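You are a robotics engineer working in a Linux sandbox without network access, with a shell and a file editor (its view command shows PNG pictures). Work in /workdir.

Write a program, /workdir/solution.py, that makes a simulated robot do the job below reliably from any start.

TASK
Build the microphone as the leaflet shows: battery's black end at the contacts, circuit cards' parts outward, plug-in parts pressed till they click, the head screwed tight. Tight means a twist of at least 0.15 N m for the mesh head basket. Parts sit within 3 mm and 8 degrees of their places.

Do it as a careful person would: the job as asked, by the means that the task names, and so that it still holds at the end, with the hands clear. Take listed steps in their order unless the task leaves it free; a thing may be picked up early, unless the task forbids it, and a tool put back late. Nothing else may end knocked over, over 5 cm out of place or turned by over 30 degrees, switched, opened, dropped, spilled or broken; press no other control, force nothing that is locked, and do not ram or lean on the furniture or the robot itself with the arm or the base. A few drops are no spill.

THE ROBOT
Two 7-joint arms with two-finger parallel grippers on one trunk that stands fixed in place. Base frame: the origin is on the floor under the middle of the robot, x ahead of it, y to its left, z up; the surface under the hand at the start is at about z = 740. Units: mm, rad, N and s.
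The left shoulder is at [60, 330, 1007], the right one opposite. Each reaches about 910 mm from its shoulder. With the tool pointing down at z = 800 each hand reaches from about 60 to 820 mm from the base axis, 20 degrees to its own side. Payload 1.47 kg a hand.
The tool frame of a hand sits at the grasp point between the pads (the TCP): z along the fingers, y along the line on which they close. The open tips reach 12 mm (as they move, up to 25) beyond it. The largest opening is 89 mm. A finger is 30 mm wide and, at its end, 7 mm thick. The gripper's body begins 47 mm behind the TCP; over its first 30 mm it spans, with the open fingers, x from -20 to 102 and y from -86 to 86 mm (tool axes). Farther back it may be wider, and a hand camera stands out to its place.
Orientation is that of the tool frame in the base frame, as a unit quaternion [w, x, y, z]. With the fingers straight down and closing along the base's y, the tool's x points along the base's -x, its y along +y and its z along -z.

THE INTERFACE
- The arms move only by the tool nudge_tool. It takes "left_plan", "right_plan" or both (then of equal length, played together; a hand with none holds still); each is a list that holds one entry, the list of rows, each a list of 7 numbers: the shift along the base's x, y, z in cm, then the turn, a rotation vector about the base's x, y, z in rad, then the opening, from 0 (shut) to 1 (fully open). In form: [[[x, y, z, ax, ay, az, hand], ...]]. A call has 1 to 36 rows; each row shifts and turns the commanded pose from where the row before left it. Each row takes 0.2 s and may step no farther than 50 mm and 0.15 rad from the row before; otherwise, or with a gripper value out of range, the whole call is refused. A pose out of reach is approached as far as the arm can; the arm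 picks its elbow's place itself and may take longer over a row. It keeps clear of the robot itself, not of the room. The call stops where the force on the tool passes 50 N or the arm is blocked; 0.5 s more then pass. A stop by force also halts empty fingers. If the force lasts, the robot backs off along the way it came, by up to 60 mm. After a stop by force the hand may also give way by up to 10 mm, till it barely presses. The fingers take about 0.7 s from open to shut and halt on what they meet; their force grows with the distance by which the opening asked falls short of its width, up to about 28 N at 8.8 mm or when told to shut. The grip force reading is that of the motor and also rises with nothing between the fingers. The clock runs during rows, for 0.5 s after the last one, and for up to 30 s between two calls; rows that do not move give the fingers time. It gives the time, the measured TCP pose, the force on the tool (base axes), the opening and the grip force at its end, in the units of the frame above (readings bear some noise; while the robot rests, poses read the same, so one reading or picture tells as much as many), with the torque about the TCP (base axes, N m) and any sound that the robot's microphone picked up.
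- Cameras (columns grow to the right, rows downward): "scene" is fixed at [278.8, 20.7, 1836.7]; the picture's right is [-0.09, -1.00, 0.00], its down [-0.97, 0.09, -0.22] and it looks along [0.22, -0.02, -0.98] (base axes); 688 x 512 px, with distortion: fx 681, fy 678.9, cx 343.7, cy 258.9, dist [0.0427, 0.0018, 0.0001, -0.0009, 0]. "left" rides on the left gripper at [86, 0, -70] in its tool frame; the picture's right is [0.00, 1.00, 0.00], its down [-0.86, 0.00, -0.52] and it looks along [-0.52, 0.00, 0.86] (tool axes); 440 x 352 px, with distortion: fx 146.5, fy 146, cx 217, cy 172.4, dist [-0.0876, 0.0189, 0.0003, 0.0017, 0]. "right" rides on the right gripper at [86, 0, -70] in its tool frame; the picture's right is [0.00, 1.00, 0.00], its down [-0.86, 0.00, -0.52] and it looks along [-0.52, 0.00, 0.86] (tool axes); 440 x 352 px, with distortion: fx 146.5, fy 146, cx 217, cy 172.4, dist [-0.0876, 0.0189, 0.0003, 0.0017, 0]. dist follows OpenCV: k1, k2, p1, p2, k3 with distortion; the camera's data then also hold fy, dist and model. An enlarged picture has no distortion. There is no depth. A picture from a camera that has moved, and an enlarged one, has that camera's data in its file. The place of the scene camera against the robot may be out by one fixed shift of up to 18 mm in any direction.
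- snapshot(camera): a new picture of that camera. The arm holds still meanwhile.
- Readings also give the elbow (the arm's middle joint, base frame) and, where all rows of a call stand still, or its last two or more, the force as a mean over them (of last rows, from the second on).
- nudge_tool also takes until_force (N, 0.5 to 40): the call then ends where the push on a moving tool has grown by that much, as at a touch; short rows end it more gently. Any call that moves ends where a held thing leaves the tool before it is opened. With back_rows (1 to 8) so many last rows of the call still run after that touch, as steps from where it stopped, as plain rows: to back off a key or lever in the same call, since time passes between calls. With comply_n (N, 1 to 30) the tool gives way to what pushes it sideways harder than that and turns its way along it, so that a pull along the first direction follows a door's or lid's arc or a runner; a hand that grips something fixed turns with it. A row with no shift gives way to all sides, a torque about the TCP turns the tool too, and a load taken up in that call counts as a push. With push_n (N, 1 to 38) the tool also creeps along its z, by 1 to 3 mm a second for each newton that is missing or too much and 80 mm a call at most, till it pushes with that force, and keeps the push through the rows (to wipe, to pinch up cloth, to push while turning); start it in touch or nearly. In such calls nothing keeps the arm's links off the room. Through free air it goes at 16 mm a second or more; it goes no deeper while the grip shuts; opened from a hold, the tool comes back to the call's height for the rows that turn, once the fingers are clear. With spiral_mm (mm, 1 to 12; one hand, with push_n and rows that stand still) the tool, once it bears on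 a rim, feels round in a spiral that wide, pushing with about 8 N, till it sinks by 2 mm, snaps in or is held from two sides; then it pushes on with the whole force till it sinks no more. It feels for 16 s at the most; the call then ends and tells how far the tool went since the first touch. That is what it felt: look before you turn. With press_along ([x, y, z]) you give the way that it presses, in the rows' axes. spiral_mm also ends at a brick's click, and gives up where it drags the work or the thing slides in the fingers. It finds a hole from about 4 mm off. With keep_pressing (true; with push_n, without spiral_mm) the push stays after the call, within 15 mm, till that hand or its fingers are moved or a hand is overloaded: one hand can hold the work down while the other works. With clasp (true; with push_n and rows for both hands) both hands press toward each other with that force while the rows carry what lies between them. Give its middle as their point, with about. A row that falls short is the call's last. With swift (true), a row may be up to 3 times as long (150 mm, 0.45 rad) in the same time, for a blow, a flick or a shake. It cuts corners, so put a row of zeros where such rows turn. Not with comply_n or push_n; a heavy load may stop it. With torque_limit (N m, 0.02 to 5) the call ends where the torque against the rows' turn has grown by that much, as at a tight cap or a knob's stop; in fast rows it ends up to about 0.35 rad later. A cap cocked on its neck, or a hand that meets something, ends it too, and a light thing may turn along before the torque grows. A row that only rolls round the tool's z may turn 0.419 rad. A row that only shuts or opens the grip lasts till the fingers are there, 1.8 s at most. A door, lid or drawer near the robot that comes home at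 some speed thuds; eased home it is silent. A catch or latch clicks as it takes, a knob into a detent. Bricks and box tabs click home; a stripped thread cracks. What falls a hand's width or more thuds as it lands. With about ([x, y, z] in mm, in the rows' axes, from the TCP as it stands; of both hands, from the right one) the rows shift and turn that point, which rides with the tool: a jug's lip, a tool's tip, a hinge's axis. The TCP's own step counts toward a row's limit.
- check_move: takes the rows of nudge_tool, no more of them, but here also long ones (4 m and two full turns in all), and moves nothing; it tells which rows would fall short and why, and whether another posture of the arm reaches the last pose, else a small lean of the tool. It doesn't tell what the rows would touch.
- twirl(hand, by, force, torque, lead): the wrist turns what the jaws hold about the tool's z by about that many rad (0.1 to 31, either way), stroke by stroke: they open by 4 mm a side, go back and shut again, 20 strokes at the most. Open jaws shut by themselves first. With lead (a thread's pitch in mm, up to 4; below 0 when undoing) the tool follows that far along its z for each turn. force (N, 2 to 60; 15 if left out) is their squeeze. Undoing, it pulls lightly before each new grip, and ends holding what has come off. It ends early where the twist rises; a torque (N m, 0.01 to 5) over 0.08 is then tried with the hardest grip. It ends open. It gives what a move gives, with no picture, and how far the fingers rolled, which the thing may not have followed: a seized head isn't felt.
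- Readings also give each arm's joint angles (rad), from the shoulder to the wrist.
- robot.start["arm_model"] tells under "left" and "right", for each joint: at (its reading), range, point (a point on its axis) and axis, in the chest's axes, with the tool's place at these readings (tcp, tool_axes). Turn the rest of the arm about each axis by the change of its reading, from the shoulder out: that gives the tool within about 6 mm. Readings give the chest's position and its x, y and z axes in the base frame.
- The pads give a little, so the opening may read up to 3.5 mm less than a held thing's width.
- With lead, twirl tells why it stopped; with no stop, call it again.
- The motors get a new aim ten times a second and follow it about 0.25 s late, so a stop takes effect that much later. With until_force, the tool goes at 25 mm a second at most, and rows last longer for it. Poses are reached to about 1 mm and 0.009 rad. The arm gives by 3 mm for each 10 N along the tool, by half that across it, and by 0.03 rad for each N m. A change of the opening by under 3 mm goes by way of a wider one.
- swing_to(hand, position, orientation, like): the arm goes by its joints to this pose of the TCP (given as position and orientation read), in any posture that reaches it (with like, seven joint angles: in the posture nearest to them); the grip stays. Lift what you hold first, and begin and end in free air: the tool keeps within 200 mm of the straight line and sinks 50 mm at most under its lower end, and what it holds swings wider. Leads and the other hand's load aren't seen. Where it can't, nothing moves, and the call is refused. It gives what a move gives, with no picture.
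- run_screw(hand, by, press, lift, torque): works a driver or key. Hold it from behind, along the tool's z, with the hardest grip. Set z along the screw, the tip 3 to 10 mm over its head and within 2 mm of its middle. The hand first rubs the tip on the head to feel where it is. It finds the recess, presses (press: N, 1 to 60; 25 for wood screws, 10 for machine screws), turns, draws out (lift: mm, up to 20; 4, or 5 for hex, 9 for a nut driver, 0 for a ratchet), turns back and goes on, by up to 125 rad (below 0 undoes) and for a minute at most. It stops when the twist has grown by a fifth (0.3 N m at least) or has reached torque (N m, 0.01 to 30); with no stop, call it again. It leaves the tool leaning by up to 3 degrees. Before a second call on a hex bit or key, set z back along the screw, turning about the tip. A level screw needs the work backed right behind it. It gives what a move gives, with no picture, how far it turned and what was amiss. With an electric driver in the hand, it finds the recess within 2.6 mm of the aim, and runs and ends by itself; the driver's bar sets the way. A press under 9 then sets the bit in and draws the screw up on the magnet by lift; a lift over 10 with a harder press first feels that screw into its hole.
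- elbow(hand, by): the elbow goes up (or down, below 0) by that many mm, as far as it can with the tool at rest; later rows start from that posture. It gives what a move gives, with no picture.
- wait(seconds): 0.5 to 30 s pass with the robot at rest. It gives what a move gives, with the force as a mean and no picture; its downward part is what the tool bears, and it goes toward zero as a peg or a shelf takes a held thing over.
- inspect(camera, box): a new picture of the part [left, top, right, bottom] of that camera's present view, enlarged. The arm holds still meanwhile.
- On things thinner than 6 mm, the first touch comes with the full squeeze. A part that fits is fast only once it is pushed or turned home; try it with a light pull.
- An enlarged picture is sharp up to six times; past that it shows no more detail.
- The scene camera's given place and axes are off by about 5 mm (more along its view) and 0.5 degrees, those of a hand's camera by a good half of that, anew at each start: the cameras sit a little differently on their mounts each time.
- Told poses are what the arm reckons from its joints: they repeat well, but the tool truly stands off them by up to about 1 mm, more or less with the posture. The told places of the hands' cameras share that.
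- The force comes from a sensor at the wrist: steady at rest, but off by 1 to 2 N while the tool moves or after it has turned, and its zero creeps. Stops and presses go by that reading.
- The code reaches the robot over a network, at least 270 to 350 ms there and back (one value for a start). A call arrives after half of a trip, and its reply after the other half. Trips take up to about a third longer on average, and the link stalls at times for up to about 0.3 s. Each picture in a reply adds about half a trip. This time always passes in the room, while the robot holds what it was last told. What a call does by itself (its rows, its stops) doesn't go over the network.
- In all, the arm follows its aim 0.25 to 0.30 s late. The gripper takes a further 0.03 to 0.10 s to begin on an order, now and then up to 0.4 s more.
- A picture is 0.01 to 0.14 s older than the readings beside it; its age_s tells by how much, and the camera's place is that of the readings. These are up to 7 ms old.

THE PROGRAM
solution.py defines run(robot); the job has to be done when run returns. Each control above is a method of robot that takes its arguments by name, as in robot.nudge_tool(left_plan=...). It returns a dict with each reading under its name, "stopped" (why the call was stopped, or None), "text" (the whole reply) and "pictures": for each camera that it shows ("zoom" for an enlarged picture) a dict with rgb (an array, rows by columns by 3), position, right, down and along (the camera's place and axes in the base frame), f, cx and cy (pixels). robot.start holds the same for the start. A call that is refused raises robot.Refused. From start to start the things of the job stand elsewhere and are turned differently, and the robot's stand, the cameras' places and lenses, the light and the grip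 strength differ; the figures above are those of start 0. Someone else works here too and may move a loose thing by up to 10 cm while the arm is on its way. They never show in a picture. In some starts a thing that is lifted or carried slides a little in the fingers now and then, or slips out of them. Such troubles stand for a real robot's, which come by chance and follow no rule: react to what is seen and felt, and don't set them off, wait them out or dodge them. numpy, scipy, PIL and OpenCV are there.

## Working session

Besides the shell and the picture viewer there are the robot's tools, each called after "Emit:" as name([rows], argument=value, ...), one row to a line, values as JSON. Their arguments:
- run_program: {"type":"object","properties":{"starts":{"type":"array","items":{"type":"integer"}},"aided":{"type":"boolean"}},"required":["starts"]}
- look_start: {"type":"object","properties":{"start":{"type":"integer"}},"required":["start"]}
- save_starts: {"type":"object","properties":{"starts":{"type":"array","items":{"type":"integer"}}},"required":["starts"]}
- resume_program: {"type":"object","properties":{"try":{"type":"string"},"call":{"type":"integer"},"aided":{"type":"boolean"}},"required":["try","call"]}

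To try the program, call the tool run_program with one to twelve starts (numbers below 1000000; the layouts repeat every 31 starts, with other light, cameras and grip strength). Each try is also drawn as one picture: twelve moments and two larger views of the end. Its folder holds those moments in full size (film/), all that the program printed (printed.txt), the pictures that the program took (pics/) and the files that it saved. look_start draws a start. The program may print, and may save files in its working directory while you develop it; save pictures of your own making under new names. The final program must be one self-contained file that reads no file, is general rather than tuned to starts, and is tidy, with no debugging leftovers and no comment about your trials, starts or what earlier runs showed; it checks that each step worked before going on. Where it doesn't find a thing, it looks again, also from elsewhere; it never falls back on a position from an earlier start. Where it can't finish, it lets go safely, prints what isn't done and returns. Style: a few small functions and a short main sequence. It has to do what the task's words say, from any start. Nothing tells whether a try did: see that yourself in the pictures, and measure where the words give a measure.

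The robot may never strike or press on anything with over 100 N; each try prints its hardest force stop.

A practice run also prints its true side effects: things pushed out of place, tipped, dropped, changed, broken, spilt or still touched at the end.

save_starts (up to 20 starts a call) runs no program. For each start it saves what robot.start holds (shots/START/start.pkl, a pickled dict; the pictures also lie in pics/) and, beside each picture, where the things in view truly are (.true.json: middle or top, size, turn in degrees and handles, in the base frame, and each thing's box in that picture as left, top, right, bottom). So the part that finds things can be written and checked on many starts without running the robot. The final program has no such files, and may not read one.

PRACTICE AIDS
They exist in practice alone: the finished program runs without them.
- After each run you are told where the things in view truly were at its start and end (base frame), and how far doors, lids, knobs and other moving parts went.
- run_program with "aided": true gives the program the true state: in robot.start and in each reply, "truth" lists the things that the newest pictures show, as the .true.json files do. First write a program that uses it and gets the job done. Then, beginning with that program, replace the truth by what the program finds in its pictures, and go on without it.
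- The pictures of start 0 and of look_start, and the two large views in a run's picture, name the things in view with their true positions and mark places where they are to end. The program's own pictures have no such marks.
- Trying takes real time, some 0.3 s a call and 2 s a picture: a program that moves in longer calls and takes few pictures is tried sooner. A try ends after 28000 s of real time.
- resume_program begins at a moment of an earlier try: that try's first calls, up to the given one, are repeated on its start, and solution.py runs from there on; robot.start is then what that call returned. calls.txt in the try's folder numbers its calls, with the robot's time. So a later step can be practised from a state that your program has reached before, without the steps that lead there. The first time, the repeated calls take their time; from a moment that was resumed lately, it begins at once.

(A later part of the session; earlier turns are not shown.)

```bash
cd /workdir && cat src/a_geometry.py src/b_shapes.py
```

```text
"""Builds the studio microphone kit in the leaflet's order.

The parts are found by fitting their shapes to the pictures, picked with the grip that has most
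room, and set in by feel. Lengths are in mm; a pose is a 4 x 4 matrix in the robot's base frame.
"""
import os; os.environ["OMP_NUM_THREADS"] = os.environ["OPENBLAS_NUM_THREADS"] = "1" #DEV
import copy
import functools
import itertools
from collections import namedtuple

import cv2
import numpy as np
from scipy.linalg import block_diag
from scipy.optimize import linprog
from scipy.spatial import ConvexHull, cKDTree
from scipy.spatial.transform import Rotation

X, Y, Z = np.eye(3)


# ---------------------------------------------------------------- poses

def pose(position=(0, 0, 0), rotation=None):
    T = np.eye(4)
    T[:3, 3] = position
    if rotation is not None:
        T[:3, :3] = rotation
    return T


def turn(axis, degrees):
    return pose(rotation=Rotation.from_rotvec(np.radians(degrees) * np.asarray(axis, float)).as_matrix())


def inverse(T):
    return pose(-T[:3, :3].T @ T[:3, 3], T[:3, :3].T)


def place(T, points):
    return np.asarray(points) @ T[:3, :3].T + T[:3, 3]


def shifted(T, shift):
    return pose(T[:3, 3] + shift, T[:3, :3])


def nudged(T, step, pivot=(0, 0, 0)):
    """T moved by step (a shift and a rotation vector, in the outer frame) about its own point pivot."""
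    R = Rotation.from_rotvec(step[3:]).as_matrix()
    centre = place(T, pivot)
    return pose(centre + step[:3] - R @ centre, R) @ T


def difference(A, B, pivot=(0, 0, 0)):
    """The step that nudges A to B."""
    return np.r_[place(B, pivot) - place(A, pivot), Rotation.from_matrix(B[:3, :3] @ A[:3, :3].T).as_rotvec()]


def norm(v):
    return np.linalg.norm(v, axis=-1)


def unit(v):
    return v / np.maximum(norm(v), 1e-9)[..., None]


def angle(a, b):
    return np.degrees(np.arccos(np.clip(unit(np.asarray(a, float)) @ unit(np.asarray(b, float)), -1, 1)))


def heading(v):
    return np.degrees(np.arctan2(v[1], v[0]))


def backed(T, distance):
    return T @ pose(-distance * Z)


# ---------------------------------------------------------------- shapes

def box(width, depth, z0, z1, x=0.0, y=0.0, tip=0.0):
    """Corners of a box; tip chamfers its lower end."""
    levels = [(z0, tip), (z0 + tip, 0), (z1, 0)] if tip else [(z0, 0), (z1, 0)]
    return np.array([(x + a * (width / 2 - cut), y + b * (depth / 2 - cut), z)
                     for z, cut in levels for a in (-1, 1) for b in (-1, 1)])


def lathe(*profile, x=0.0, y=0.0, sides=40):
    """Corners of a round body with these (diameter, height) rings."""
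    a = np.arange(sides) * 2 * np.pi / sides
    return np.vstack([np.c_[x + d / 2 * np.cos(a), y + d / 2 * np.sin(a), np.full(sides, z)] for d, z in profile])


def drum(diameter, z0, z1, x=0.0, y=0.0):
    return lathe((diameter, z0), (diameter, z1), x=x, y=y, sides=40 if diameter > 12 else 16)


def bore(diameter, z0, z1, lower=0.0, upper=0.0):
    """A round hole with a chamfer of these sizes at its lower and upper end."""
    rings = [(diameter + 2 * lower, z0), (diameter, z0 + lower), (diameter, z1 - upper), (diameter + 2 * upper, z1)]
    return [lathe(a, b) for a, b in zip(rings, rings[1:]) if b[1] > a[1]]


def wheel(diameter, y0, y1, z, x=0.0):
    """Corners of a drum whose axis runs along y."""
    return drum(diameter, y0, y1, x, z)[:, [0, 2, 1]]


class Hull:
    """A convex body, given by its corners."""

    def __init__(self, corners):
        self.hull = ConvexHull(corners)
        self.planes = np.unique(self.hull.equations.round(5), axis=0)

    def depth(self, points):
        """How far the points lie inside; below zero outside."""
        return -(points @ self.planes[:, :3].T + self.planes[:, 3]).max(axis=1)

    def cut(self, starts, ways):
        """Where rays enter and leave; a ray that misses leaves before it enters."""
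        slope = ways @ self.planes[:, :3].T
        slope[np.abs(slope) < 1e-9] = 1e-9
        t = -(starts @ self.planes[:, :3].T + self.planes[:, 3]) / slope
        return np.where(slope < 0, t, -np.inf).max(axis=1), np.where(slope > 0, t, np.inf).min(axis=1)

    def edges(self, step):
        """Rows of point, direction, the normals to both sides and the length stood for."""
        hull, rows = self.hull, []
        for i, (facet, neighbours) in enumerate(zip(hull.simplices, hull.neighbors)):
            for k, j in enumerate(neighbours):
                first, second = hull.equations[i, :3], hull.equations[j, :3]
                if j > i and first @ second < 0.9999:
                    a, b = hull.points[np.delete(facet, k)]
                    n = max(1, round(norm(b - a) / step))
                    rows += [np.r_[a + (b - a) * (m + 0.5) / n, unit(b - a), first, second, norm(b - a) / n]
                             for m in range(n)]
        return np.array(rows)

    def skin(self, step):
        """Rows of point and normal, spread evenly over the surface."""
        a, b, c = self.hull.points[self.hull.simplices].transpose(1, 0, 2)
        areas = np.cumsum(norm(np.cross(b - a, c - a)) / 2)
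        facet = np.searchsorted(areas, np.arange(step ** 2 / 2, areas[-1], step ** 2))
        count = np.arange(len(facet))[:, None]
        s, t = np.sqrt(count * 0.7548777 % 1), count * 0.5698403 % 1
        return np.c_[a[facet] + s * (b - a)[facet] + s * t * (c - b)[facet], self.hull.equations[facet, :3]]


class Piece:
    """A convex body of one paint, less some convex holes."""

    def __init__(self, paint, corners, *holes):
        self.paint, self.corners = paint, corners
        self.body, self.holes = Hull(corners), [Hull(hole) for hole in holes]
        self.centre = (corners.min(axis=0) + corners.max(axis=0)) / 2
        self.radius = norm(corners - self.centre).max()

    def moved(self, T):
        return Piece(self.paint, place(T, self.corners), *[place(T, hole.hull.points) for hole in self.holes])

    def holds(self, points):
        inside = self.body.depth(points) > 0
        for hole in self.holes:
            inside &= hole.depth(points) < -0.01
        return inside

    def blocks(self, starts, ways):
        """Which rays meet this piece."""
        hit = np.zeros(len(starts), bool)
        near = np.flatnonzero(norm(np.cross(self.centre - starts, ways)) < self.radius)
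        enter, leave = self.body.cut(starts[near], ways[near])
        enter = np.maximum(enter, 0.3)
        gaps = [hole.cut(starts[near], ways[near]) for hole in self.holes]
        for first, last in gaps + gaps[::-1]:
            enter = np.where((first < enter + 0.1) & (last > enter), last, enter)
        hit[near] = leave > enter + 0.1
        return hit

    def edges(self, step):
        """The body's edges, the holes' mouths and the lines where two holes join."""
        rows = [self.body.edges(step)]
        for k, hole in enumerate(self.holes):
            rows[0] = rows[0][hole.depth(rows[0][:, :3]) < -0.01]
            rim = hole.edges(step)
            depth = -(rim[:, :3] @ self.body.planes[:, :3].T + self.body.planes[:, 3])
            mouth = (np.sum(np.abs(depth) < 0.01, axis=1) == 1) & (depth.min(axis=1) > -0.01)
            joint = np.abs(self.holes[k - 1].depth(rim[:, :3])) < (0.01 if k else 0)
            rim[:, 6:9] = np.where(mouth[:, None], self.body.planes[depth.argmin(axis=1), :3], -rim[:, 6:9] - rim[:, 9:12])
            rim[:, 9:12] = 0
            rows.append(rim[mouth | joint])
        return np.vstack(rows)

    def skin(self, step):
        rows = np.vstack([self.body.skin(step)] + [hole.skin(step) * [1, 1, 1, -1, -1, -1] for hole in self.holes])
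        return rows[self.holds(rows[:, :3] - 0.05 * rows[:, 3:])]


class Shape:
    """A rigid thing made of pieces, with points on its edges and on its surface."""

    def __init__(self, *pieces):
        self.pieces = pieces
        self.corners = np.vstack([piece.corners for piece in pieces])
        low, high = self.corners.min(axis=0), self.corners.max(axis=0)
        self.centre, self.size = (low + high) / 2, high - low
        self.radius = norm(self.corners - self.centre).max()
        self.step = float(np.clip(self.radius / 11, 1.3, 4.0))
        edges = [piece.edges(min(self.step, 2.0)) for piece in pieces]
        for k, earlier in enumerate(edges):
            for later in edges[k + 1:]:
                later[cKDTree(earlier[:, :3]).query(later[:, :3])[0] < 0.8, 12] *= 0.3
        self.edges = np.vstack(edges)
        skins = [piece.skin(self.step) for piece in pieces]
        skin = np.vstack(skins)
        bare = ~np.any([piece.holds(skin[:, :3] + 0.05 * skin[:, 3:]) for piece in pieces], axis=0)
        self.skin = skin[bare]
        self.points = np.vstack([self.skin[:, :3], self.edges[:, :3]])
        self.paints = np.repeat([piece.paint for piece in pieces], [len(rows) for rows in skins])[bare]

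    def hides(self, points, eye):
        ways = unit(eye - points)
        return np.any([piece.blocks(points, ways) for piece in self.pieces], axis=0)

    def outline(self, eye):
        """The rows of the edge points that show from eye: creases and the silhouette."""
        rows = self.edges
        way = eye - rows[:, :3]
        first, second = np.sum(rows[:, 6:9] * way, axis=1) > 0, np.sum(rows[:, 9:12] * way, axis=1) > 0
        crease = np.sum(rows[:, 6:9] * rows[:, 9:12], axis=1) < 0.75
        rows = rows[(first != second) | (crease & first)]
        return rows[~self.hides(rows[:, :3], eye)]

    def face(self, eye):
        """The rows of the surface points that show from eye, their paints and the areas that they show."""
        slant = np.sum(self.skin[:, 3:] * unit(eye - self.skin[:, :3]), axis=1)
        seen = np.flatnonzero(slant > 0.05)
        seen = seen[~self.hides(self.skin[seen, :3], eye)]
        return self.skin[seen], self.paints[seen], slant[seen] * self.step ** 2


# ---------------------------------------------------------------- the kit

def rounded(width, depth, radius, z0, z1):
    return np.vstack([lathe((2 * radius, z0), (2 * radius, z1), x=a * (width / 2 - radius), y=b * (depth / 2 - radius),
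                            sides=16) for a in (-1, 1) for b in (-1, 1)])


TABLE = 740.0
TOP = 24.0  # height of the desk base's top face
MAT = np.array([845.0, 325.5, 9.0])

SHAPES = {
    "base": Shape(
        Piece("slate", rounded(199.3, 169.3, 18, 1, TOP)),
        Piece("steel", drum(25.9, TOP, TOP + 14, y=40), box(16.7, 8.6, TOP, TOP + 14, y=40)),
        Piece("steel", box(23.6, 16.7, TOP, TOP + 14, y=-45), box(12.8, 6.7, TOP, TOP + 14, y=-45)),
        Piece("grey", np.vstack([box(8, 8, TOP, TOP + 6.5, 66, 5), box(5.4, 5.4, TOP, TOP + 9, 66, 5)])),
        Piece("steel", lathe((5.9, TOP), (5.9, TOP + 12), (3.7, TOP + 15), x=66, y=-48, sides=16)),
        Piece("steel", lathe((11.6, TOP), (11.6, TOP + 1.8), x=66, y=-48, sides=6)),
        Piece("slate", box(33.4, 16.4, TOP, TOP + 12, -66, -4.65), box(27.6, 13.5, TOP, TOP + 12, -66, -6.1)),
        Piece("slate", box(33.4, 16.4, TOP, TOP + 12, -66, -45.35), box(27.6, 13.5, TOP, TOP + 12, -66, -43.9))),
    "battery": Shape(
        Piece("yellow", box(26.1, 33.6, 0, 16.4, y=-7.5)),
        Piece("black", box(26.1, 10.4, 0, 16.4, y=14.5)),
        Piece("steel", wheel(7.8, 19.7, 24.2, 8.3, -6.4)),
        Piece("steel", wheel(6.2, 19.7, 24.2, 8.3, 6.4))),
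    "rubber ring": Shape(Piece("red", drum(43.3, 0, 13), *bore(27, 0, 13, 1.5, 1.5))),
    "mute cap": Shape(Piece("red", box(17.5, 17.5, 0, 14.7), box(8.5, 8.5, 0, 9))),
    "gain knob": Shape(Piece("steel", lathe((25.3, 0), (25.3, 12), (24.2, 16.6), (22.5, 17.7)), drum(7.5, 0, 12))),
    "battery cover": Shape(Piece("grey", box(40.6, 63.6, 0, 21.5), box(35, 58.2, 0, 19))),
    "frame": Shape(
        Piece("steel", box(16, 8, 0, 12, tip=2)),
        Piece("steel", lathe((36, 12), (46.8, 24.2), (48, 32.2))),
        Piece("steel", lathe((41.2, 32.2), (41.2, 36.6), (37, 38.3))),
        *[Piece("gold", box(7.1, 15.9, 38.3, 104, x=14.7 * side), box(3, 2.7, 38.3, 104, 12.65 * side, 4.2),
                box(3, 2.7, 38.3, 104, 12.65 * side, -4.2)) for side in (-1, 1)],
        *[Piece("steel", lathe((3.5, 104), (3.5, 110), (1.6, 112), x=16.45 * side, sides=12)) for side in (-1, 1)]),
    "card": Shape(
        Piece("green", box(27.7, 1.9, 0, 62)),
        Piece("blue", drum(5.4, 20, 32, 5.7, -3.8)),
        Piece("red", box(9, 4.9, 20, 31, -3.1, -3.4)),
        Piece("black", box(14, 2, 37, 43, y=-1.95))),
    "tube": Shape(Piece("teal", drum(47.9, 0, 72), *bore(42, 0, 72, 1.2, 1.2))),
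    "deck": Shape(
        Piece("steel", drum(51.7, 0, 4), drum(4.3, 0, 4, 16.45), drum(4.3, 0, 4, -16.45)),
        Piece("steel", drum(43.1, 4, 18.8), drum(39, 4, 18.8)),
        Piece("steel", box(18.5, 13.7, 4, 13), box(10.7, 6.7, 4, 13))),
    "saddle": Shape(
        Piece("black", box(10, 6, 0, 8, tip=1.8)),
        Piece("black", box(17.7, 12.9, 8, 24.9), box(8.7, 4.7, 17, 24.9))),
    "capsule": Shape(
        Piece("gold", box(8, 4, 0, 6.9, tip=1.3)),
        Piece("gold", box(13.8, 8.9, 6.9, 11.5)),
        Piece("steel", wheel(29.7, -4.5, 4.5, 25.1)),
        Piece("gold", wheel(22.9, -4.7, 4.7, 25.1))),
    "brass ring": Shape(Piece("gold", drum(51.5, 0, 7.9), *bore(44.6, 0, 7.9, 1.2, 1.2))),
    "basket": Shape(
        Piece("steel", drum(51.4, 0, 11.9), *bore(44.8, 0, 11.9, 1.4)),
        Piece("mesh", drum(50.2, 11.9, 56.8), drum(44.8, 11.9, 56.8)),
        Piece("steel", lathe((50.2, 56.8), (49, 60.5), (46.3, 64), (39.4, 68), (28, 71), (10, 72.7)))),
    "pop filter": Shape(
        Piece("black", box(12, 6, 0, 12, tip=1.8)),
        Piece("black", box(19.2, 13.4, 12, 44)),
        Piece("black", drum(7.5, 44, 109)),
        Piece("black", wheel(89.7, -4.9, 4.9, 153), wheel(77.4, -4.9, -1, 153), wheel(77.4, 1, 4.9, 153))),
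    "mat": Shape(Piece("mat", box(*MAT[:2], -1, 0))),
    "holders": Shape(
        *[Piece("wood", box(41.8, 16, 0, 13.7, x, 105), box(29, 3, 0, 13.7, x, 105)) for x in (-260, -335)],
        Piece("wood", box(40, 40, 0, 13.7, -175, 100), box(17, 9, 0, 13.7, -175, 100)),
        Piece("wood", box(25.6, 21.6, 0, 9, -375, 0), box(11, 7, 0, 9, -375, 0)),
        Piece("wood", box(25.6, 21.6, 0, 8.6, -330, -90), box(9, 5, 0, 8.6, -330, -90)),
        Piece("wood", drum(50, 0, 12, 185, 5)), Piece("wood", drum(40, 12, 18.5, 185, 5)),
        Piece("wood", box(40, 34, 0, 13.7, 320, 65), box(13, 7, 0, 13.7, 320, 65))),
    "leaflet": Shape(Piece("paper", place(turn(X, -20), box(420, 3, 0, 297)))),
}
MAT_WITH_HOLDERS = Shape(*SHAPES["mat"].pieces, *SHAPES["holders"].pieces)


class Setback(Exception):
    """A step did not work out."""


class Thing:
    def __init__(self, kind, T=None):
        self.kind, self.shape, self.pose, self.quality = kind, SHAPES[kind], T, 0.0

    @property
    def centre(self):
        return place(self.pose, self.shape.centre)

    @property
    def corners(self):
        return place(self.pose, self.shape.corners)


class Floor:
    """What things rest on: the table, the mat and the desk base."""

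    def __init__(self, mat, base=None):
        self.mat, self.base = mat, base

    def height(self, points, margin=0.0):
        """The height under these points, with mat and base widened by margin."""
        slabs = [(self.mat, MAT)] + ([] if self.base is None else [(self.base @ pose(TOP * Z), SHAPES["base"].size)])
        z = self.mat[2, 3] - MAT[2]
        for T, size in slabs:
            x, y, above = np.moveaxis(place(inverse(T), points), -1, 0)
            z = np.where((np.abs(x) < size[0] / 2 + margin) & (np.abs(y) < size[1] / 2 + margin), points[..., 2] - above, z)
        return z


# A pinch: the heading of the closing line in the part, the width there, and the patch that the pads
# may hold (from, to across the closing line; from, to in height).
Pinch = namedtuple("Pinch", "heading width across heights")
# A part: how many turns about its axis look alike (0 if round), its weight in N, the height of its
# centre of mass, and its pinches.
Part = namedtuple("Part", "turns weight middle pinches")

PARTS = {
    "base": Part(1, 8.0, 12, []),
    "battery": Part(1, 0.5, 8, [Pinch(0, 26.4, (-23, 19), (1, 15.5))]),
    "rubber ring": Part(0, 0.15, 6.5, [Pinch(0, 43.7, (0, 0), (0, 13))]),
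    "mute cap": Part(4, 0.05, 8, [Pinch(0, 17.8, (-8, 8), (0, 14.5))]),
    "gain knob": Part(0, 0.2, 9, [Pinch(0, 25.3, (0, 0), (0, 12))]),
    "battery cover": Part(2, 0.2, 14, [Pinch(0, 40.6, (-31, 31), (0, 21)), Pinch(90, 63.6, (-20, 20), (0, 21))]),
    "frame": Part(2, 1.2, 38, [Pinch(90, 16, (-18, 18), (40, 104)), Pinch(0, 36.5, (-8, 8), (40, 104))]),
    "card": Part(1, 0.1, 30, [Pinch(90, 2, (-14, 14), (50, 62)), Pinch(0, 27.8, (-1, 1), (30, 62))]),
    "tube": Part(0, 1.0, 36, [Pinch(0, 48, (0, 0), (0, 72))]),
    "deck": Part(2, 0.6, 6, [Pinch(a, 43, (0, 0), (5, 18.5)) for a in range(0, 180, 15)]),
    "saddle": Part(2, 0.05, 15, [Pinch(90, 13, (-8.5, 8.5), (8, 25)), Pinch(0, 17.8, (-6, 6), (8, 25))]),
    "capsule": Part(2, 0.2, 23, [Pinch(0, 29.9, (-4.5, 4.5), (25, 25)), Pinch(90, 9.8, (-10, 10), (16, 36))]),
    "brass ring": Part(0, 0.4, 4, [Pinch(0, 51.6, (0, 0), (0, 8))]),
    "basket": Part(0, 0.6, 36, [Pinch(0, 50.8, (0, 0), (13, 58))]),
    "pop filter": Part(2, 0.4, 115, [Pinch(90, 10, (-10, 10), (190, 197)), Pinch(90, 14, (-9, 9), (12, 44)),
                                     Pinch(0, 20, (-6, 6), (12, 44))]),
}
REVERSIBLE = ("rubber ring", "tube", "brass ring")

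# Where parts stand in their holders, on the mat.
HELD = [("card", pose((-260, 105.3, 0)) @ turn(X, 2)), ("card", pose((-335, 105.3, 0)) @ turn(X, 2)),
        ("brass ring", pose((185, 5, 12))), ("pop filter", pose((320, 65, 2)))]

# A step of the leaflet: the part, its place on the base, how far above that it first touches, how
# far above it the fingers may let go, and whether it clicks.
Step = namedtuple("Step", "kind seat entry drop clicks")

STEPS = [
    Step("battery", pose((-66, -25.3, TOP)), 12, 6, False),
    Step("rubber ring", pose((0, 40, TOP)), 14, 0, False),
    Step("mute cap", pose((66, 5, TOP + 2)), 7, 0, True),
    Step("gain knob", pose((66, -48, TOP + 3)), 12, 0, True),
    Step("battery cover", pose((-66, -25, TOP)), 16.5, 0, False),
    Step("frame", pose((0, 40, 26)), 12, 0, True),
    Step("card", pose((0, 35.8, 64.3)), 66, 22, False),
    Step("card", pose((0, 44.2, 64.3)) @ turn(Z, 180), 66, 22, False),
    Step("tube", pose((0, 40, 58.2)), 76, 0, False),
    Step("deck", pose((0, 40, 130)), 8, 0, True),
    Step("saddle", pose((0, 40, 135)), 8, 0, True),
    Step("capsule", pose((0, 40, 153)), 7, 0, True),
    Step("brass ring", pose((0, 40, 134)), 15, 2, False),
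    Step("basket", pose((0, 40, 142)), 7, 5, False),
    Step("pop filter", pose((0, -45, 26)), 12, 0, True),
]
```

```bash
cd /workdir && cat src/c_fit.py
```

```text
# ---------------------------------------------------------------- fitting shapes to pictures

SIZE_WEIGHT = 1 / 0.2 ** 2  # rounded edges make a shape look smaller or larger by about 0.2 mm


class View:
    """A picture without distortion, and the pose of the camera that took it."""

    def __init__(self, rgb, camera, f, centre, tool, opening):
        self.rgb, self.camera, self.f, self.centre = rgb, camera, f, np.asarray(centre, float)
        self.tool, self.opening = tool, opening
        self.blockers = [(hand_shape(round(opening)), tool)]
        smooth = cv2.GaussianBlur(rgb.astype(np.float32), (0, 0), 1.0)
        vivid = 2 * smooth - smooth.mean(axis=2, keepdims=True)
        self.slopes = [cv2.Sobel(vivid, cv2.CV_32F, *d, ksize=1) / 2 for d in ((1, 0), (0, 1))]
        grain = np.percentile(norm(self.slopes[0][::3, ::3]), 30)
        self.faint = 0.5 + 1.5 * float(grain) + 0.012 * norm(cv2.blur(smooth, (7, 7)))

    @property
    def eye(self):
        return self.camera[:3, 3]

    def unblocked(self, count):
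        """The same view with only so many of its blockers: the hand is the first, its load the second."""
        view = copy.copy(self)
        view.blockers = self.blockers[:count]
        return view

    def project(self, points):
        local = place(inverse(self.camera), points)
        return self.centre + self.f * local[..., :2] / np.maximum(local[..., 2:], 1.0)

    def scale(self, point):
        """Pixels per mm at this point."""
        return self.f / max((point - self.eye) @ self.camera[:3, 2], 1.0)

    def on_level(self, pixels, z):
        """The points at height z that show at these pixels."""
        flat = (np.asarray(pixels, float) - self.centre) / self.f
        ways = np.concatenate([flat, np.ones_like(flat[..., :1])], axis=-1) @ self.camera[:3, :3].T
        return self.eye + ways * ((z - self.eye[2]) / ways[..., 2])[..., None]

    def mask(self, corners, margin=0.0):
        """The pixels that a convex body with these corners covers, widened by margin mm."""
        canvas = np.zeros(self.rgb.shape[:2], np.uint8)
        corners = corners[(corners - self.eye) @ self.camera[:3, 2] > 5]
        if len(corners):
            outline = cv2.convexHull(self.project(corners).round().astype(np.int32))
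            cv2.fillConvexPoly(canvas, outline, 1)
            cv2.polylines(canvas, [outline], True, 1, int(2 * margin * min(self.scale(corners.mean(axis=0)), 10)) + 1)
        return canvas > 0

    def shows(self, points, others=()):
        """Which points lie in the picture, hidden neither by the hand nor by the others (shape, pose)."""
        uv = self.project(points)
        seen = np.all((uv > 2) & (uv < np.array(self.rgb.shape[1::-1]) - 3), axis=1)
        for shape, T in [*self.blockers, *others]:
            centre = place(T, shape.centre)
            near = seen & (norm(np.cross(centre - points, unit(self.eye - points))) < shape.radius)
            if near.any():
                seen[near] = ~shape.hides(place(inverse(T), points[near]), place(inverse(T), self.eye))
        return seen

    def outline(self, shape, T, others=()):
        """The edge points of a shape that show: places, pixels, normals in the picture and lengths in mm."""
        rows = shape.outline(place(inverse(T), self.eye))
        rows = rows[self.shows(place(T, rows[:, :3]), others)]
        points = place(T, rows[:, :3])
        uv = self.project(points)
        along = (self.project(place(T, rows[:, :3] + 0.1 * rows[:, 3:6])) - uv) / 0.1
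        lengths = rows[:, 12] * norm(along) / self.scale(place(T, shape.centre))
        return points, uv, unit(along)[:, ::-1] * [1, -1], lengths

    def edges_near(self, uv, normals, reach):
        """For each pixel the offsets of the four clearest edges along its normal, and their clarity (0 to 1)."""
        steps = np.arange(-reach - 1, reach + 2)
        along = normals[:, ::-1] * [-1, 1]
        slope_x = slope_y = 0
        for aside in (-1.5, 0, 1.5):
            grid = ((uv + aside * along)[:, None] + steps[:, None] * normals[:, None]).astype(np.float32)
            slope_x = slope_x + cv2.remap(self.slopes[0], grid, None, cv2.INTER_LINEAR) / 3
            slope_y = slope_y + cv2.remap(self.slopes[1], grid, None, cv2.INTER_LINEAR) / 3
        across = norm(slope_x * normals[:, :1, None] + slope_y * normals[:, 1:, None])
        askew = norm(slope_x * along[:, :1, None] + slope_y * along[:, 1:, None])
        before, here, after = across[:, :-2], across[:, 1:-1], across[:, 2:]
        strength = np.maximum(here - askew[:, 1:-1], 0) * ((here >= before) & (here > after))
        strength /= cv2.remap(self.faint, grid, None, cv2.INTER_NEAREST, borderMode=cv2.BORDER_REPLICATE)[:, 1:-1]
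        offsets = steps[1:-1] + np.clip((before - after) / np.minimum(2 * (before + after - 2 * here), -1e-6), -1, 1)
        best = np.argsort(-strength, axis=1)[:, :4]
        strength = np.take_along_axis(strength, best, 1)
        return np.take_along_axis(offsets, best, 1), strength ** 2 / (strength ** 2 + 1)


def trust(shift, tilt, axes=np.eye(3), pivot=(0, 0, 0)):
    """Weights for a pose known to so many mm along, and degrees about, axes through pivot (from the centre)."""
    weights, lever = np.zeros((6, 6)), np.eye(6)
    lever[:3, 3:] = np.cross(np.eye(3), pivot).T
    weights[:3, :3] = axes @ np.diag(np.ones(3) / np.square(shift)) @ axes.T
    weights[3:, 3:] = axes @ np.diag(np.ones(3) / np.square(np.radians(tilt))) @ axes.T
    return lever.T @ weights @ lever


def match_edges(view, shape, T, others, reach):
    """Edges within reach (mm) of a shape's outline: offsets in mm, clarities, lengths, and how the
    outline shifts with a step of the shape, with its size and with a step of the camera in the tool's axes."""
    points, uv, normals, lengths = view.outline(shape, T, others)
    if not len(points):
        return np.zeros((0, 4)), np.zeros((0, 4)), lengths, np.zeros((0, 13))
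    centre, R, tool_axes = place(T, shape.centre), view.camera[:3, :3], view.tool[:3, :3]
    scale = view.scale(centre)
    offsets, clarity = view.edges_near(uv, normals, int(max(3, reach * scale)))
    flat = (uv - view.centre) / view.f
    way = np.c_[normals, -np.sum(normals * flat, axis=1)] @ R.T
    way *= (view.f / scale / ((points - view.eye) @ R[:, 2]))[:, None]
    slopes = np.c_[way, np.cross(points - centre, way), np.sum((points - centre) * way, axis=1) / shape.radius,
                   -way @ tool_axes, -np.cross(points - view.eye, way) @ tool_axes]
    return offsets / scale, clarity, lengths, slopes


def solve_step(matches, spreads, weights, pull):
    """The step that brings the outlines onto their edges, against a prior that pulls toward a step."""
    offsets, clarity, lengths, slopes = (np.concatenate(part) for part in zip(*matches))
    slopes, step = slopes[:, :len(pull)], np.zeros(len(pull))
    for spread in spreads:
        belief = clarity * np.exp(-0.5 * ((offsets - (slopes @ step)[:, None]) / spread) ** 2)
        belief *= (0.1 * lengths / (belief.sum(axis=1) + 0.15))[:, None] / max(spread, 0.3) ** 2
        step = np.linalg.solve(slopes.T @ (belief.sum(axis=1)[:, None] * slopes) + weights,
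                               slopes.T @ (belief * offsets).sum(axis=1) + weights @ pull)
    return step


def edge_stages(views, point, reach):
    """Pairs of search reach and spreads, from coarse to as fine as the pictures allow."""
    finest = max(0.22, 0.7 / max(view.scale(point) for view in views))
    widths = [w for w in (8.0, 4.0, 2.0, 1.0) if 2.5 * finest < w <= max(reach, 1.0)]
    return [(w * 1.5, np.geomspace(w / 2, w / 4, 6)) for w in widths] + [(4 * finest, [finest] * 6)]


def fit(shape, T, views, weights, others=(), reach=4.0, anchor=None):
    """The pose near T in which the shape's outline lies on the edges of the views."""
    anchor = T if anchor is None else anchor
    for width, spreads in edge_stages(views, place(T, shape.centre), reach):
        matches = [match_edges(view, shape, T, others, width) for view in views]
        pull = np.r_[difference(T, anchor, shape.centre), 0]
        T = nudged(T, solve_step(matches, spreads, block_diag(weights, SIZE_WEIGHT), pull)[:6], shape.centre)
    return T


def support(shape, T, views, others=()):
    """The share of the outline that lies on edges, and the length of the outline that shows."""
    found = total = 0.0
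    for view in views:
        spread = max(0.35, 0.8 / view.scale(place(T, shape.centre)))
        offsets, clarity, lengths, _ = match_edges(view, shape, T, others, 2.5 * spread)
        found += lengths @ (clarity * np.exp(-0.5 * (offsets / spread) ** 2)).max(axis=1, initial=0)
        total += lengths.sum()
    return found / max(total, 1.0), total


def fit_mount(shape, T, views, fingers):
    """The shape's pose, and the step (in the tool's axes) that corrects the camera that took all these views.

    The fingers are seen too, and the arm's told pose may be off a little in each view.
    """
    anchor, given, count = T, [view.camera for view in views], len(views)
    steps = np.zeros((count + 1, 6))
    weights = block_diag(trust(20, (0.4, 0.4, 5)), SIZE_WEIGHT, trust(3, 0.35), *[trust(0.5, 0.05)] * count)
    coarse, fine = edge_stages(views, T[:3, 3], 8.0), edge_stages(views, T[:3, 3], 2.0)
    for stage, (width, spreads) in enumerate(coarse + fine):
        matches = []
        for k, view in enumerate(views):
            *found, slopes = match_edges(view, shape, T, (), width)
            matches.append((*found, np.c_[slopes, np.kron(np.eye(count)[k], slopes[:, 7:])]))
            if stage >= len(coarse):
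                bare = view.unblocked(0)
                bare.camera = remounted(given[k], view.tool, steps[0])
                *found, slopes = match_edges(bare, fingers, view.tool, (), width)
                matches.append((*found, np.c_[slopes * (np.arange(13) > 6), np.zeros((len(slopes), 6 * count))]))
        step = solve_step(matches, spreads, weights, np.r_[difference(T, anchor, shape.centre), 0, -steps.ravel()])
        T, steps = nudged(T, step[:6], shape.centre), steps + step[7:].reshape(-1, 6)
        for view, camera, own in zip(views, given, steps[1:]):
            view.camera = remounted(camera, view.tool, steps[0] + own)
    return T, steps[0]


def remounted(camera, tool, step):
    return tool @ nudged(inverse(tool) @ camera, step)
```

```bash
cd /workdir && cat src/d_find.py
```

```text
# ---------------------------------------------------------------- finding things

# Brightness, redness and blueness of each paint against the mat's, and how widely they vary.
PAINTS = {
    "mat": ((-0.1, 0, 0), (0.35, 0.025, 0.03)),
    "table": ((0.1, 0.24, -0.15), (0.35, 0.035, 0.045)),
    "wood": ((-0.2, 0.33, -0.26), (0.4, 0.05, 0.07)),
    "paper": ((0.3, 0.16, 0.03), (0.3, 0.035, 0.045)),
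    "slate": ((-0.5, 0.11, 0.1), (0.25, 0.035, 0.045)),
    "grey": ((0.1, 0.11, 0.1), (0.3, 0.035, 0.045)),
    "black": ((-0.95, 0.11, 0.06), (0.45, 0.055, 0.06)),
    "steel": ((0.2, 0.13, 0.05), (0.5, 0.04, 0.07)),
    "mesh": ((-0.5, 0.1, 0.01), (0.45, 0.08, 0.07)),
    "red": ((-0.6, 0.92, 0.02), (0.45, 0.25, 0.08)),
    "yellow": ((0.1, 0.31, -0.75), (0.35, 0.08, 0.35)),
    "gold": ((0, 0.27, -0.55), (0.55, 0.12, 0.35)),
    "teal": ((-0.55, -0.4, 0.05), (0.45, 0.22, 0.08)),
    "green": ((-0.4, -0.2, -0.27), (0.35, 0.2, 0.1)),
    "blue": ((-0.5, -0.06, 0.44), (0.4, 0.1, 0.15)),
}
GLARE = np.array([(0.65, 0.13, 0.03), (0.2, 0.04, 0.06)])
GLARES = {"yellow": {0: 1, 0.5: 0.5}, "gold": {0: 1, 0.5: 0.3, 1: 0.2}, "steel": {0: 1, 1: 0.3}, "black": {0: 1, 0.3: 0.3},
          "red": {0: 1, 0.4: 0.3}, "teal": {0: 1, 0.4: 0.3}}
MIRRORS = ("steel", "gold")
LAYER = {paint: k for k, paint in enumerate(PAINTS)}
EDGE_WORTH = 5.0  # a millimetre of edge counts as much as so many square millimetres of paint
BENCH = np.array([[-600, -270], [460, 340]])  # where parts are sought, in the mat's frame

Guess = namedtuple("Guess", "score pose quality")


def tints(rgb):
    """Brightness, redness and blueness."""
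    light = np.log(rgb.astype(np.float32) + 10)
    return np.stack([light[..., 1], light[..., 0] - light[..., 1], light[..., 2] - light[..., 1]], axis=-1)


def mat_tint(view):
    """The mat's tint in an overview: it is the greenest of the large, light surfaces."""
    tint = tints(cv2.blur(view.rgb, (5, 5))[::4, ::4]).reshape(-1, 3)
    tint = tint[tint[:, 0] > np.percentile(tint[:, 0], 75) - 0.8]
    return np.median(tint[np.abs(tint[:, 1] - np.percentile(tint[:, 1], 15)) < 0.04], axis=0)


def paint_odds(tint, paint):
    """How likely a paint is to look like this, in plain light or with some glare on it."""
    odds, plain = 0, np.array(PAINTS[paint])
    for glare, chance in GLARES.get(paint, {0: 1}).items():
        mean, spread = np.float32(plain + glare * (GLARE - plain))
        odds += np.float32(chance / spread.prod()) * np.exp(-0.5 * np.sum(((tint - mean) / spread) ** 2, axis=-1))
    return odds


def weave(view, scale):
    """How much each pixel looks like fine mesh, from 0 to 1."""
    light = np.log(view.rgb.mean(axis=2, dtype=np.float32) + 10)
    ripple = np.abs(light - cv2.GaussianBlur(light, (0, 0), 1.2 * scale))
    ripple = cv2.medianBlur(np.uint8(np.minimum(ripple * 1000, 255)), int(5 * scale) | 1).astype(np.float32)
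    return np.clip(ripple / (np.median(ripple) + 3) / 2 - 1, 0, 1)


def edge_map(view, radians, scale):
    """How clear an edge with this normal lies near each pixel, from 0 to 1."""
    (x, y), c, s = view.slopes, np.float32(np.cos(radians)), np.float32(np.sin(radians))
    strength = np.maximum(norm(c * x + s * y) - norm(c * y - s * x), 0) / view.faint
    clarity = cv2.blur(strength ** 2 / (strength ** 2 + 2), (3, 3))
    return cv2.GaussianBlur(cv2.dilate(clarity, np.ones((int(scale) | 1,) * 2)), (0, 0), 0.6 * scale)


def large_patches(mask):
    """The pixels (column, row) of a mask's large patches."""
    mask = cv2.morphologyEx(mask.astype(np.uint8), cv2.MORPH_OPEN, np.ones((15, 15)))
    _, labels, stats, _ = cv2.connectedComponentsWithStats(mask)
    return np.argwhere((mask > 0) & (stats[labels, cv2.CC_STAT_AREA] > 20000))[:, ::-1]


class Sight:
    """What each pixel of a view tells, in per cent, for each paint and for edges of eight directions."""

    def __init__(self, view, white, point, base=None):
        self.view, scale = view, view.scale(point)
        tint = tints(cv2.GaussianBlur(view.rgb, (0, 0), 1.2)) - white
        for paint in ("mat", "table", "slate"):
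            mean = np.array(PAINTS[paint][0])
            alike = norm(tint[..., 1:] - mean[1:]) < 0.04
            if alike.mean() > 0.08:
                tint[..., 0] -= np.median(tint[alike, 0]) - mean[0] - 0.1
                break
        woven = weave(view, scale)
        odds = [paint_odds(tint, paint) * (0.05 + 6 * woven if paint == "mesh" else 1) + 5 for paint in PAINTS]
        ground, top = (odds[0] + odds[1] - 10) * (1 - 0.98 * woven) + 5, functools.reduce(np.maximum, odds)
        if base is not None:
            ground = np.where(view.mask(place(base, SHAPES["base"].pieces[0].corners)), odds[LAYER["slate"]], ground)
        self.bare = [(odds[k] == top) & (top > 100) for k in (0, 1)]
        self.maps = np.zeros((len(PAINTS) + 8, *top.shape), np.int8)
        for k, paint in enumerate(PAINTS):
            evidence = np.tanh(np.log(odds[k] / ground) / 3) - 0.7 * np.tanh(np.log(top / odds[k]) / 6)
            self.maps[k] = 100 * np.maximum(evidence, -0.2 if paint == "mesh" else -1)
        for k in range(8):
            self.maps[len(PAINTS) + k] = 100 * edge_map(view, k * np.pi / 8, scale) - 35
        self.free = np.ones(top.shape, bool)
        self.free[[0, -1]] = self.free[:, [0, -1]] = False
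        for shape, T in view.blockers:
            self.cover(shape.pieces, T)

    def cover(self, pieces, T):
        """Strikes out the pixels that these pieces account for."""
        for piece in pieces:
            self.free &= ~self.view.mask(place(T, piece.corners), 1.0)

    def keep_to_table(self):
        pixels = large_patches(self.bare[0] | self.bare[1])
        if len(pixels):
            self.free &= self.view.mask(self.view.on_level(cv2.convexHull(pixels.astype(np.int32))[:, 0], TABLE))

    def rate(self, shape, T, shifts=np.zeros((1, 2))):
        """How well the picture bears out a shape at T, shifted by each of these (x, y); and the best it could do."""
        view = self.view
        rows, paints, areas = shape.face(place(inverse(T), view.eye))
        areas *= np.where(np.isin(paints, MIRRORS) & (rows[:, 3:] @ T[2, :3] < 0.4), 0.3, 1)
        every = len(rows) // 400 + 1
        edge_points, _, normals, lengths = view.outline(shape, T)
        ways = np.round(np.arctan2(normals[:, 1], normals[:, 0]) * 8 / np.pi).astype(int) % 8
        points = np.vstack([place(T, rows[::every, :3]), edge_points])
        layers = np.r_[[LAYER[paint] for paint in paints[::every]], len(PAINTS) + ways].astype(int)
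        weights = np.r_[areas[::every] * every, EDGE_WORTH * lengths]
        uv = view.project(points)
        uv = uv + np.einsum("sk,knc->snc", shifts, [view.project(points + way) - uv for way in (X, Y)])
        u, v = np.clip(uv.round(), 0, np.array(self.free.shape[::-1]) - 1).astype(int).transpose(2, 0, 1)
        return (self.maps[layers, v, u] * self.free[v, u]) @ weights / 100, weights.sum()

    def seeds(self, shape, mat, count):
        """The places on the bench where this shape's paints gather."""
        view, paints = self.view, np.unique(shape.paints)
        evidence = np.maximum(self.maps[[LAYER[paint] for paint in paints]].max(axis=0), 0) * self.free / np.float32(100)
        pixels = np.stack(np.meshgrid(*[np.arange(0, size, 4) for size in self.free.shape[::-1]]), axis=-1)
        points = view.on_level(pixels, TABLE + 5 + np.median(shape.size) / 2)
        local = place(inverse(mat), points)[..., :2]
        evidence = cv2.blur(evidence, (4, 4))[::4, ::4] * np.all((local > BENCH[0]) & (local < BENCH[1]), axis=-1)
        spread = shape.radius * view.scale(points.mean(axis=(0, 1))) / 4
        heat = cv2.GaussianBlur(evidence, (0, 0), 0.45 * spread) - 0.6 * cv2.GaussianBlur(evidence, (0, 0), 1.3 * spread)
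        peaks = (heat >= cv2.dilate(heat, np.ones((int(spread) | 1,) * 2))) & (heat > 0.25 * heat.max()) & (heat > 0.02)
        return points[peaks][np.argsort(-heat[peaks])[:count]]


def settle(kind, T, floor, margin=0.0):
    """The pose in which a part at T comes to rest."""
    middle = PARTS[kind].middle * Z
    for _ in range(5):
        points = place(T, np.vstack([SHAPES[kind].points, SHAPES[kind].corners]))
        arms, heights = points - place(T, middle), points[:, 2] - floor.height(points, margin)
        low = heights < heights.min() + 0.2 * SHAPES[kind].radius
        rise, *tilt = linprog([1, 0, 0], -np.c_[np.ones(len(arms)), arms[:, 1], -arms[:, 0]][low], heights[low],
                              bounds=[(None, None), (-0.1, 0.1), (-0.1, 0.1)]).x
        T = nudged(T, np.r_[0, 0, rise, tilt, 0], middle)
    return T


@functools.cache
def rests(kind):
    """The ways in which a part can lie on a level floor, with its centre over the origin."""
    shape, turns = SHAPES[kind], PARTS[kind].turns
    rolls = range(0, 360 // turns if turns else 1, 30 if kind == "frame" else 90)
    sides = [turn(X, 90) @ turn(Z, roll) for roll in rolls] + [turn(X, 180)] * (kind not in (*REVERSIBLE, "battery"))
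    found = []
    for side in [np.eye(4)] + sides * (kind != "base"):
        T = settle(kind, side, Floor(np.eye(4)))
        if angle(T[2, :3], side[2, :3]) < 20:
            repeats = turns if side[2, 2] ** 2 > 0.5 else 1 + (kind in REVERSIBLE)
            T = shifted(T, -place(T, shape.centre) * [1, 1, 0])
            found += [turn(Z, yaw) @ T for yaw in range(0, 360 // repeats if repeats else 1, 10)]
    return found


def grid(reach, step):
    steps = np.arange(-(reach // step), reach // step + 1) * step
    return np.array(list(itertools.product(steps, steps)))


def best_shift(shape, T, sights, shifts):
    scores = sum(sight.rate(shape, T, shifts)[0] for sight in sights)
    return Guess(scores.max(), shifted(T, [*shifts[scores.argmax()], 0]), 0)


def judge(shape, T, sights, others=()):
    """A guess with its score, and that as a share of what a perfect picture would give."""
    share, length = support(shape, T, [sight.view for sight in sights], others)
    ratings = [sight.rate(shape, T) for sight in sights]
    score = max(0, sum(scores[0] for scores, _ in ratings) + EDGE_WORTH * (share - 0.4) * length)
    return Guess(score * (0.8 if T[2, 2] < -0.5 else 1), T, score / (sum(most for _, most in ratings) + 1))


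def distinct(shape, poses, shift, radians, count):
    """The first of these poses that differ from one another."""
    chosen = []
    for T in poses:
        steps = [difference(T, other, shape.centre) for other in chosen]
        if len(chosen) < count and all(norm(step[:3]) > shift or norm(step[3:]) > radians for step in steps):
            chosen.append(T)
    return chosen


def rest_fit(kind, T, views, floor, others=(), reach=4.0):
    """Fits a part that rests somewhere near T."""
    shape = SHAPES[kind]
    T = fit(shape, T, views, trust((9, 9, 3), (5, 5, 9)), others, reach)
    resting = settle(kind, T, floor, -1.0)
    step = difference(T, resting, shape.centre)
    if abs(step[2]) < 2.5 and norm(step[3:]) < 0.08:
        return fit(shape, T, views, trust((5, 5, 0.5), (1, 1, 5)), others, 2.0, resting)
    return fit(shape, T, views, trust(3, 5), others, 2.0)


def search(kind, seed, sights, floor, others=(), tries=3):
    """Poses in which a part may lie near the point seed."""
    shape, views = SHAPES[kind], [sight.view for sight in sights]
    shifts = grid(0.35 * shape.radius + 5, 1.2 * shape.step)
    rough = [best_shift(shape, shifted(T, [*seed[:2], floor.height(seed)]), sights, shifts) for T in rests(kind)]
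    rough = [guess.pose for guess in sorted(rough, key=lambda guess: -guess.score) if guess.score > 0]
    return [rest_fit(kind, resting, views, floor, others, 8.0 if kind == "base" else 4.0)
            for T in distinct(shape, rough, shape.radius / 2, 0.45, tries)
            for resting in distinct(shape, [settle(kind, T, floor, margin) for margin in (-4, 4)], 2, 0.05, 2)]


def find_mat(sights):
    """The mat's pose, from overviews."""
    points = [sight.view.on_level(large_patches(sight.bare[0])[::5], TABLE + MAT[2]) for sight in sights]
    middle, size, degrees = cv2.minAreaRect(np.vstack(points)[:, :2].astype(np.float32))
    if np.abs(np.sort(size)[::-1] - MAT[:2]).max() > 60:
        raise Setback("the mat is not to be seen")
    ways = [pose((*middle, TABLE + MAT[2])) @ turn(Z, degrees + 90 * (size[0] < size[1]) + flip) for flip in (0, 180)]
    rough = max((best_shift(SHAPES["holders"], T, sights, grid(24, 3)) for T in ways), key=lambda guess: guess.score)
    return fit(MAT_WITH_HOLDERS, rough.pose, [sight.view for sight in sights], trust((9, 9, 0.1), (0.02, 0.02, 2)), reach=8.0)


def find_leaflet(sights, mat):
    guesses = [best_shift(SHAPES["leaflet"], mat @ pose((0, 260, -MAT[2])) @ turn(Z, yaw), sights, grid(170, 7))
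               for yaw in range(-24, 25, 3)]
    rough = max(guesses, key=lambda guess: guess.score)
    return fit(SHAPES["leaflet"], rough.pose, [sight.view for sight in sights], trust((9, 9, 0.1), (1, 1, 3)), reach=8.0)


def find_parts(parts, sights, floor):
    """Gives each part the pose in which it shows in the overviews, or none; the clearest goes first."""
    tried = {(part, sight): ([], []) for part in parts for sight in sights}
    for (part, sight), (_, poses) in tried.items():
        if part.pose is not None:
            poses.append(fit(part.shape, part.pose, [sight.view], trust((2, 2, 0.5), 1), reach=2.0))

    def best_guess(part, anew):
        guesses = [Guess(0, None, 0)]
        for sight in sights:
            seeds, poses = tried[part, sight]
            for seed in sight.seeds(part.shape, floor.mat, 3) if anew else ():
                if all(norm(seed - old) > 8 for old in seeds):
                    seeds.append(seed)
                    poses += search(part.kind, seed, [sight], floor)
            guesses += [judge(part.shape, T, [sight]) for T in poses]
        best = max(guesses, key=lambda guess: guess.score * guess.quality)
        return best if anew or best.quality > 0.45 else best_guess(part, True)

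    hopes = {part: best_guess(part, False) for part in parts}
    while hopes:
        part = max(hopes, key=lambda part: hopes[part].score * hopes[part].quality)
        hope, guess = hopes.pop(part), best_guess(part, False)
        if guess.score < 0.8 * hope.score:
            hopes[part] = guess
            continue
        part.pose, part.quality = guess.pose if guess.quality > 0.08 else None, guess.quality
        for sight in sights if part.pose is not None else ():
            sight.cover(part.shape.pieces, part.pose)
```

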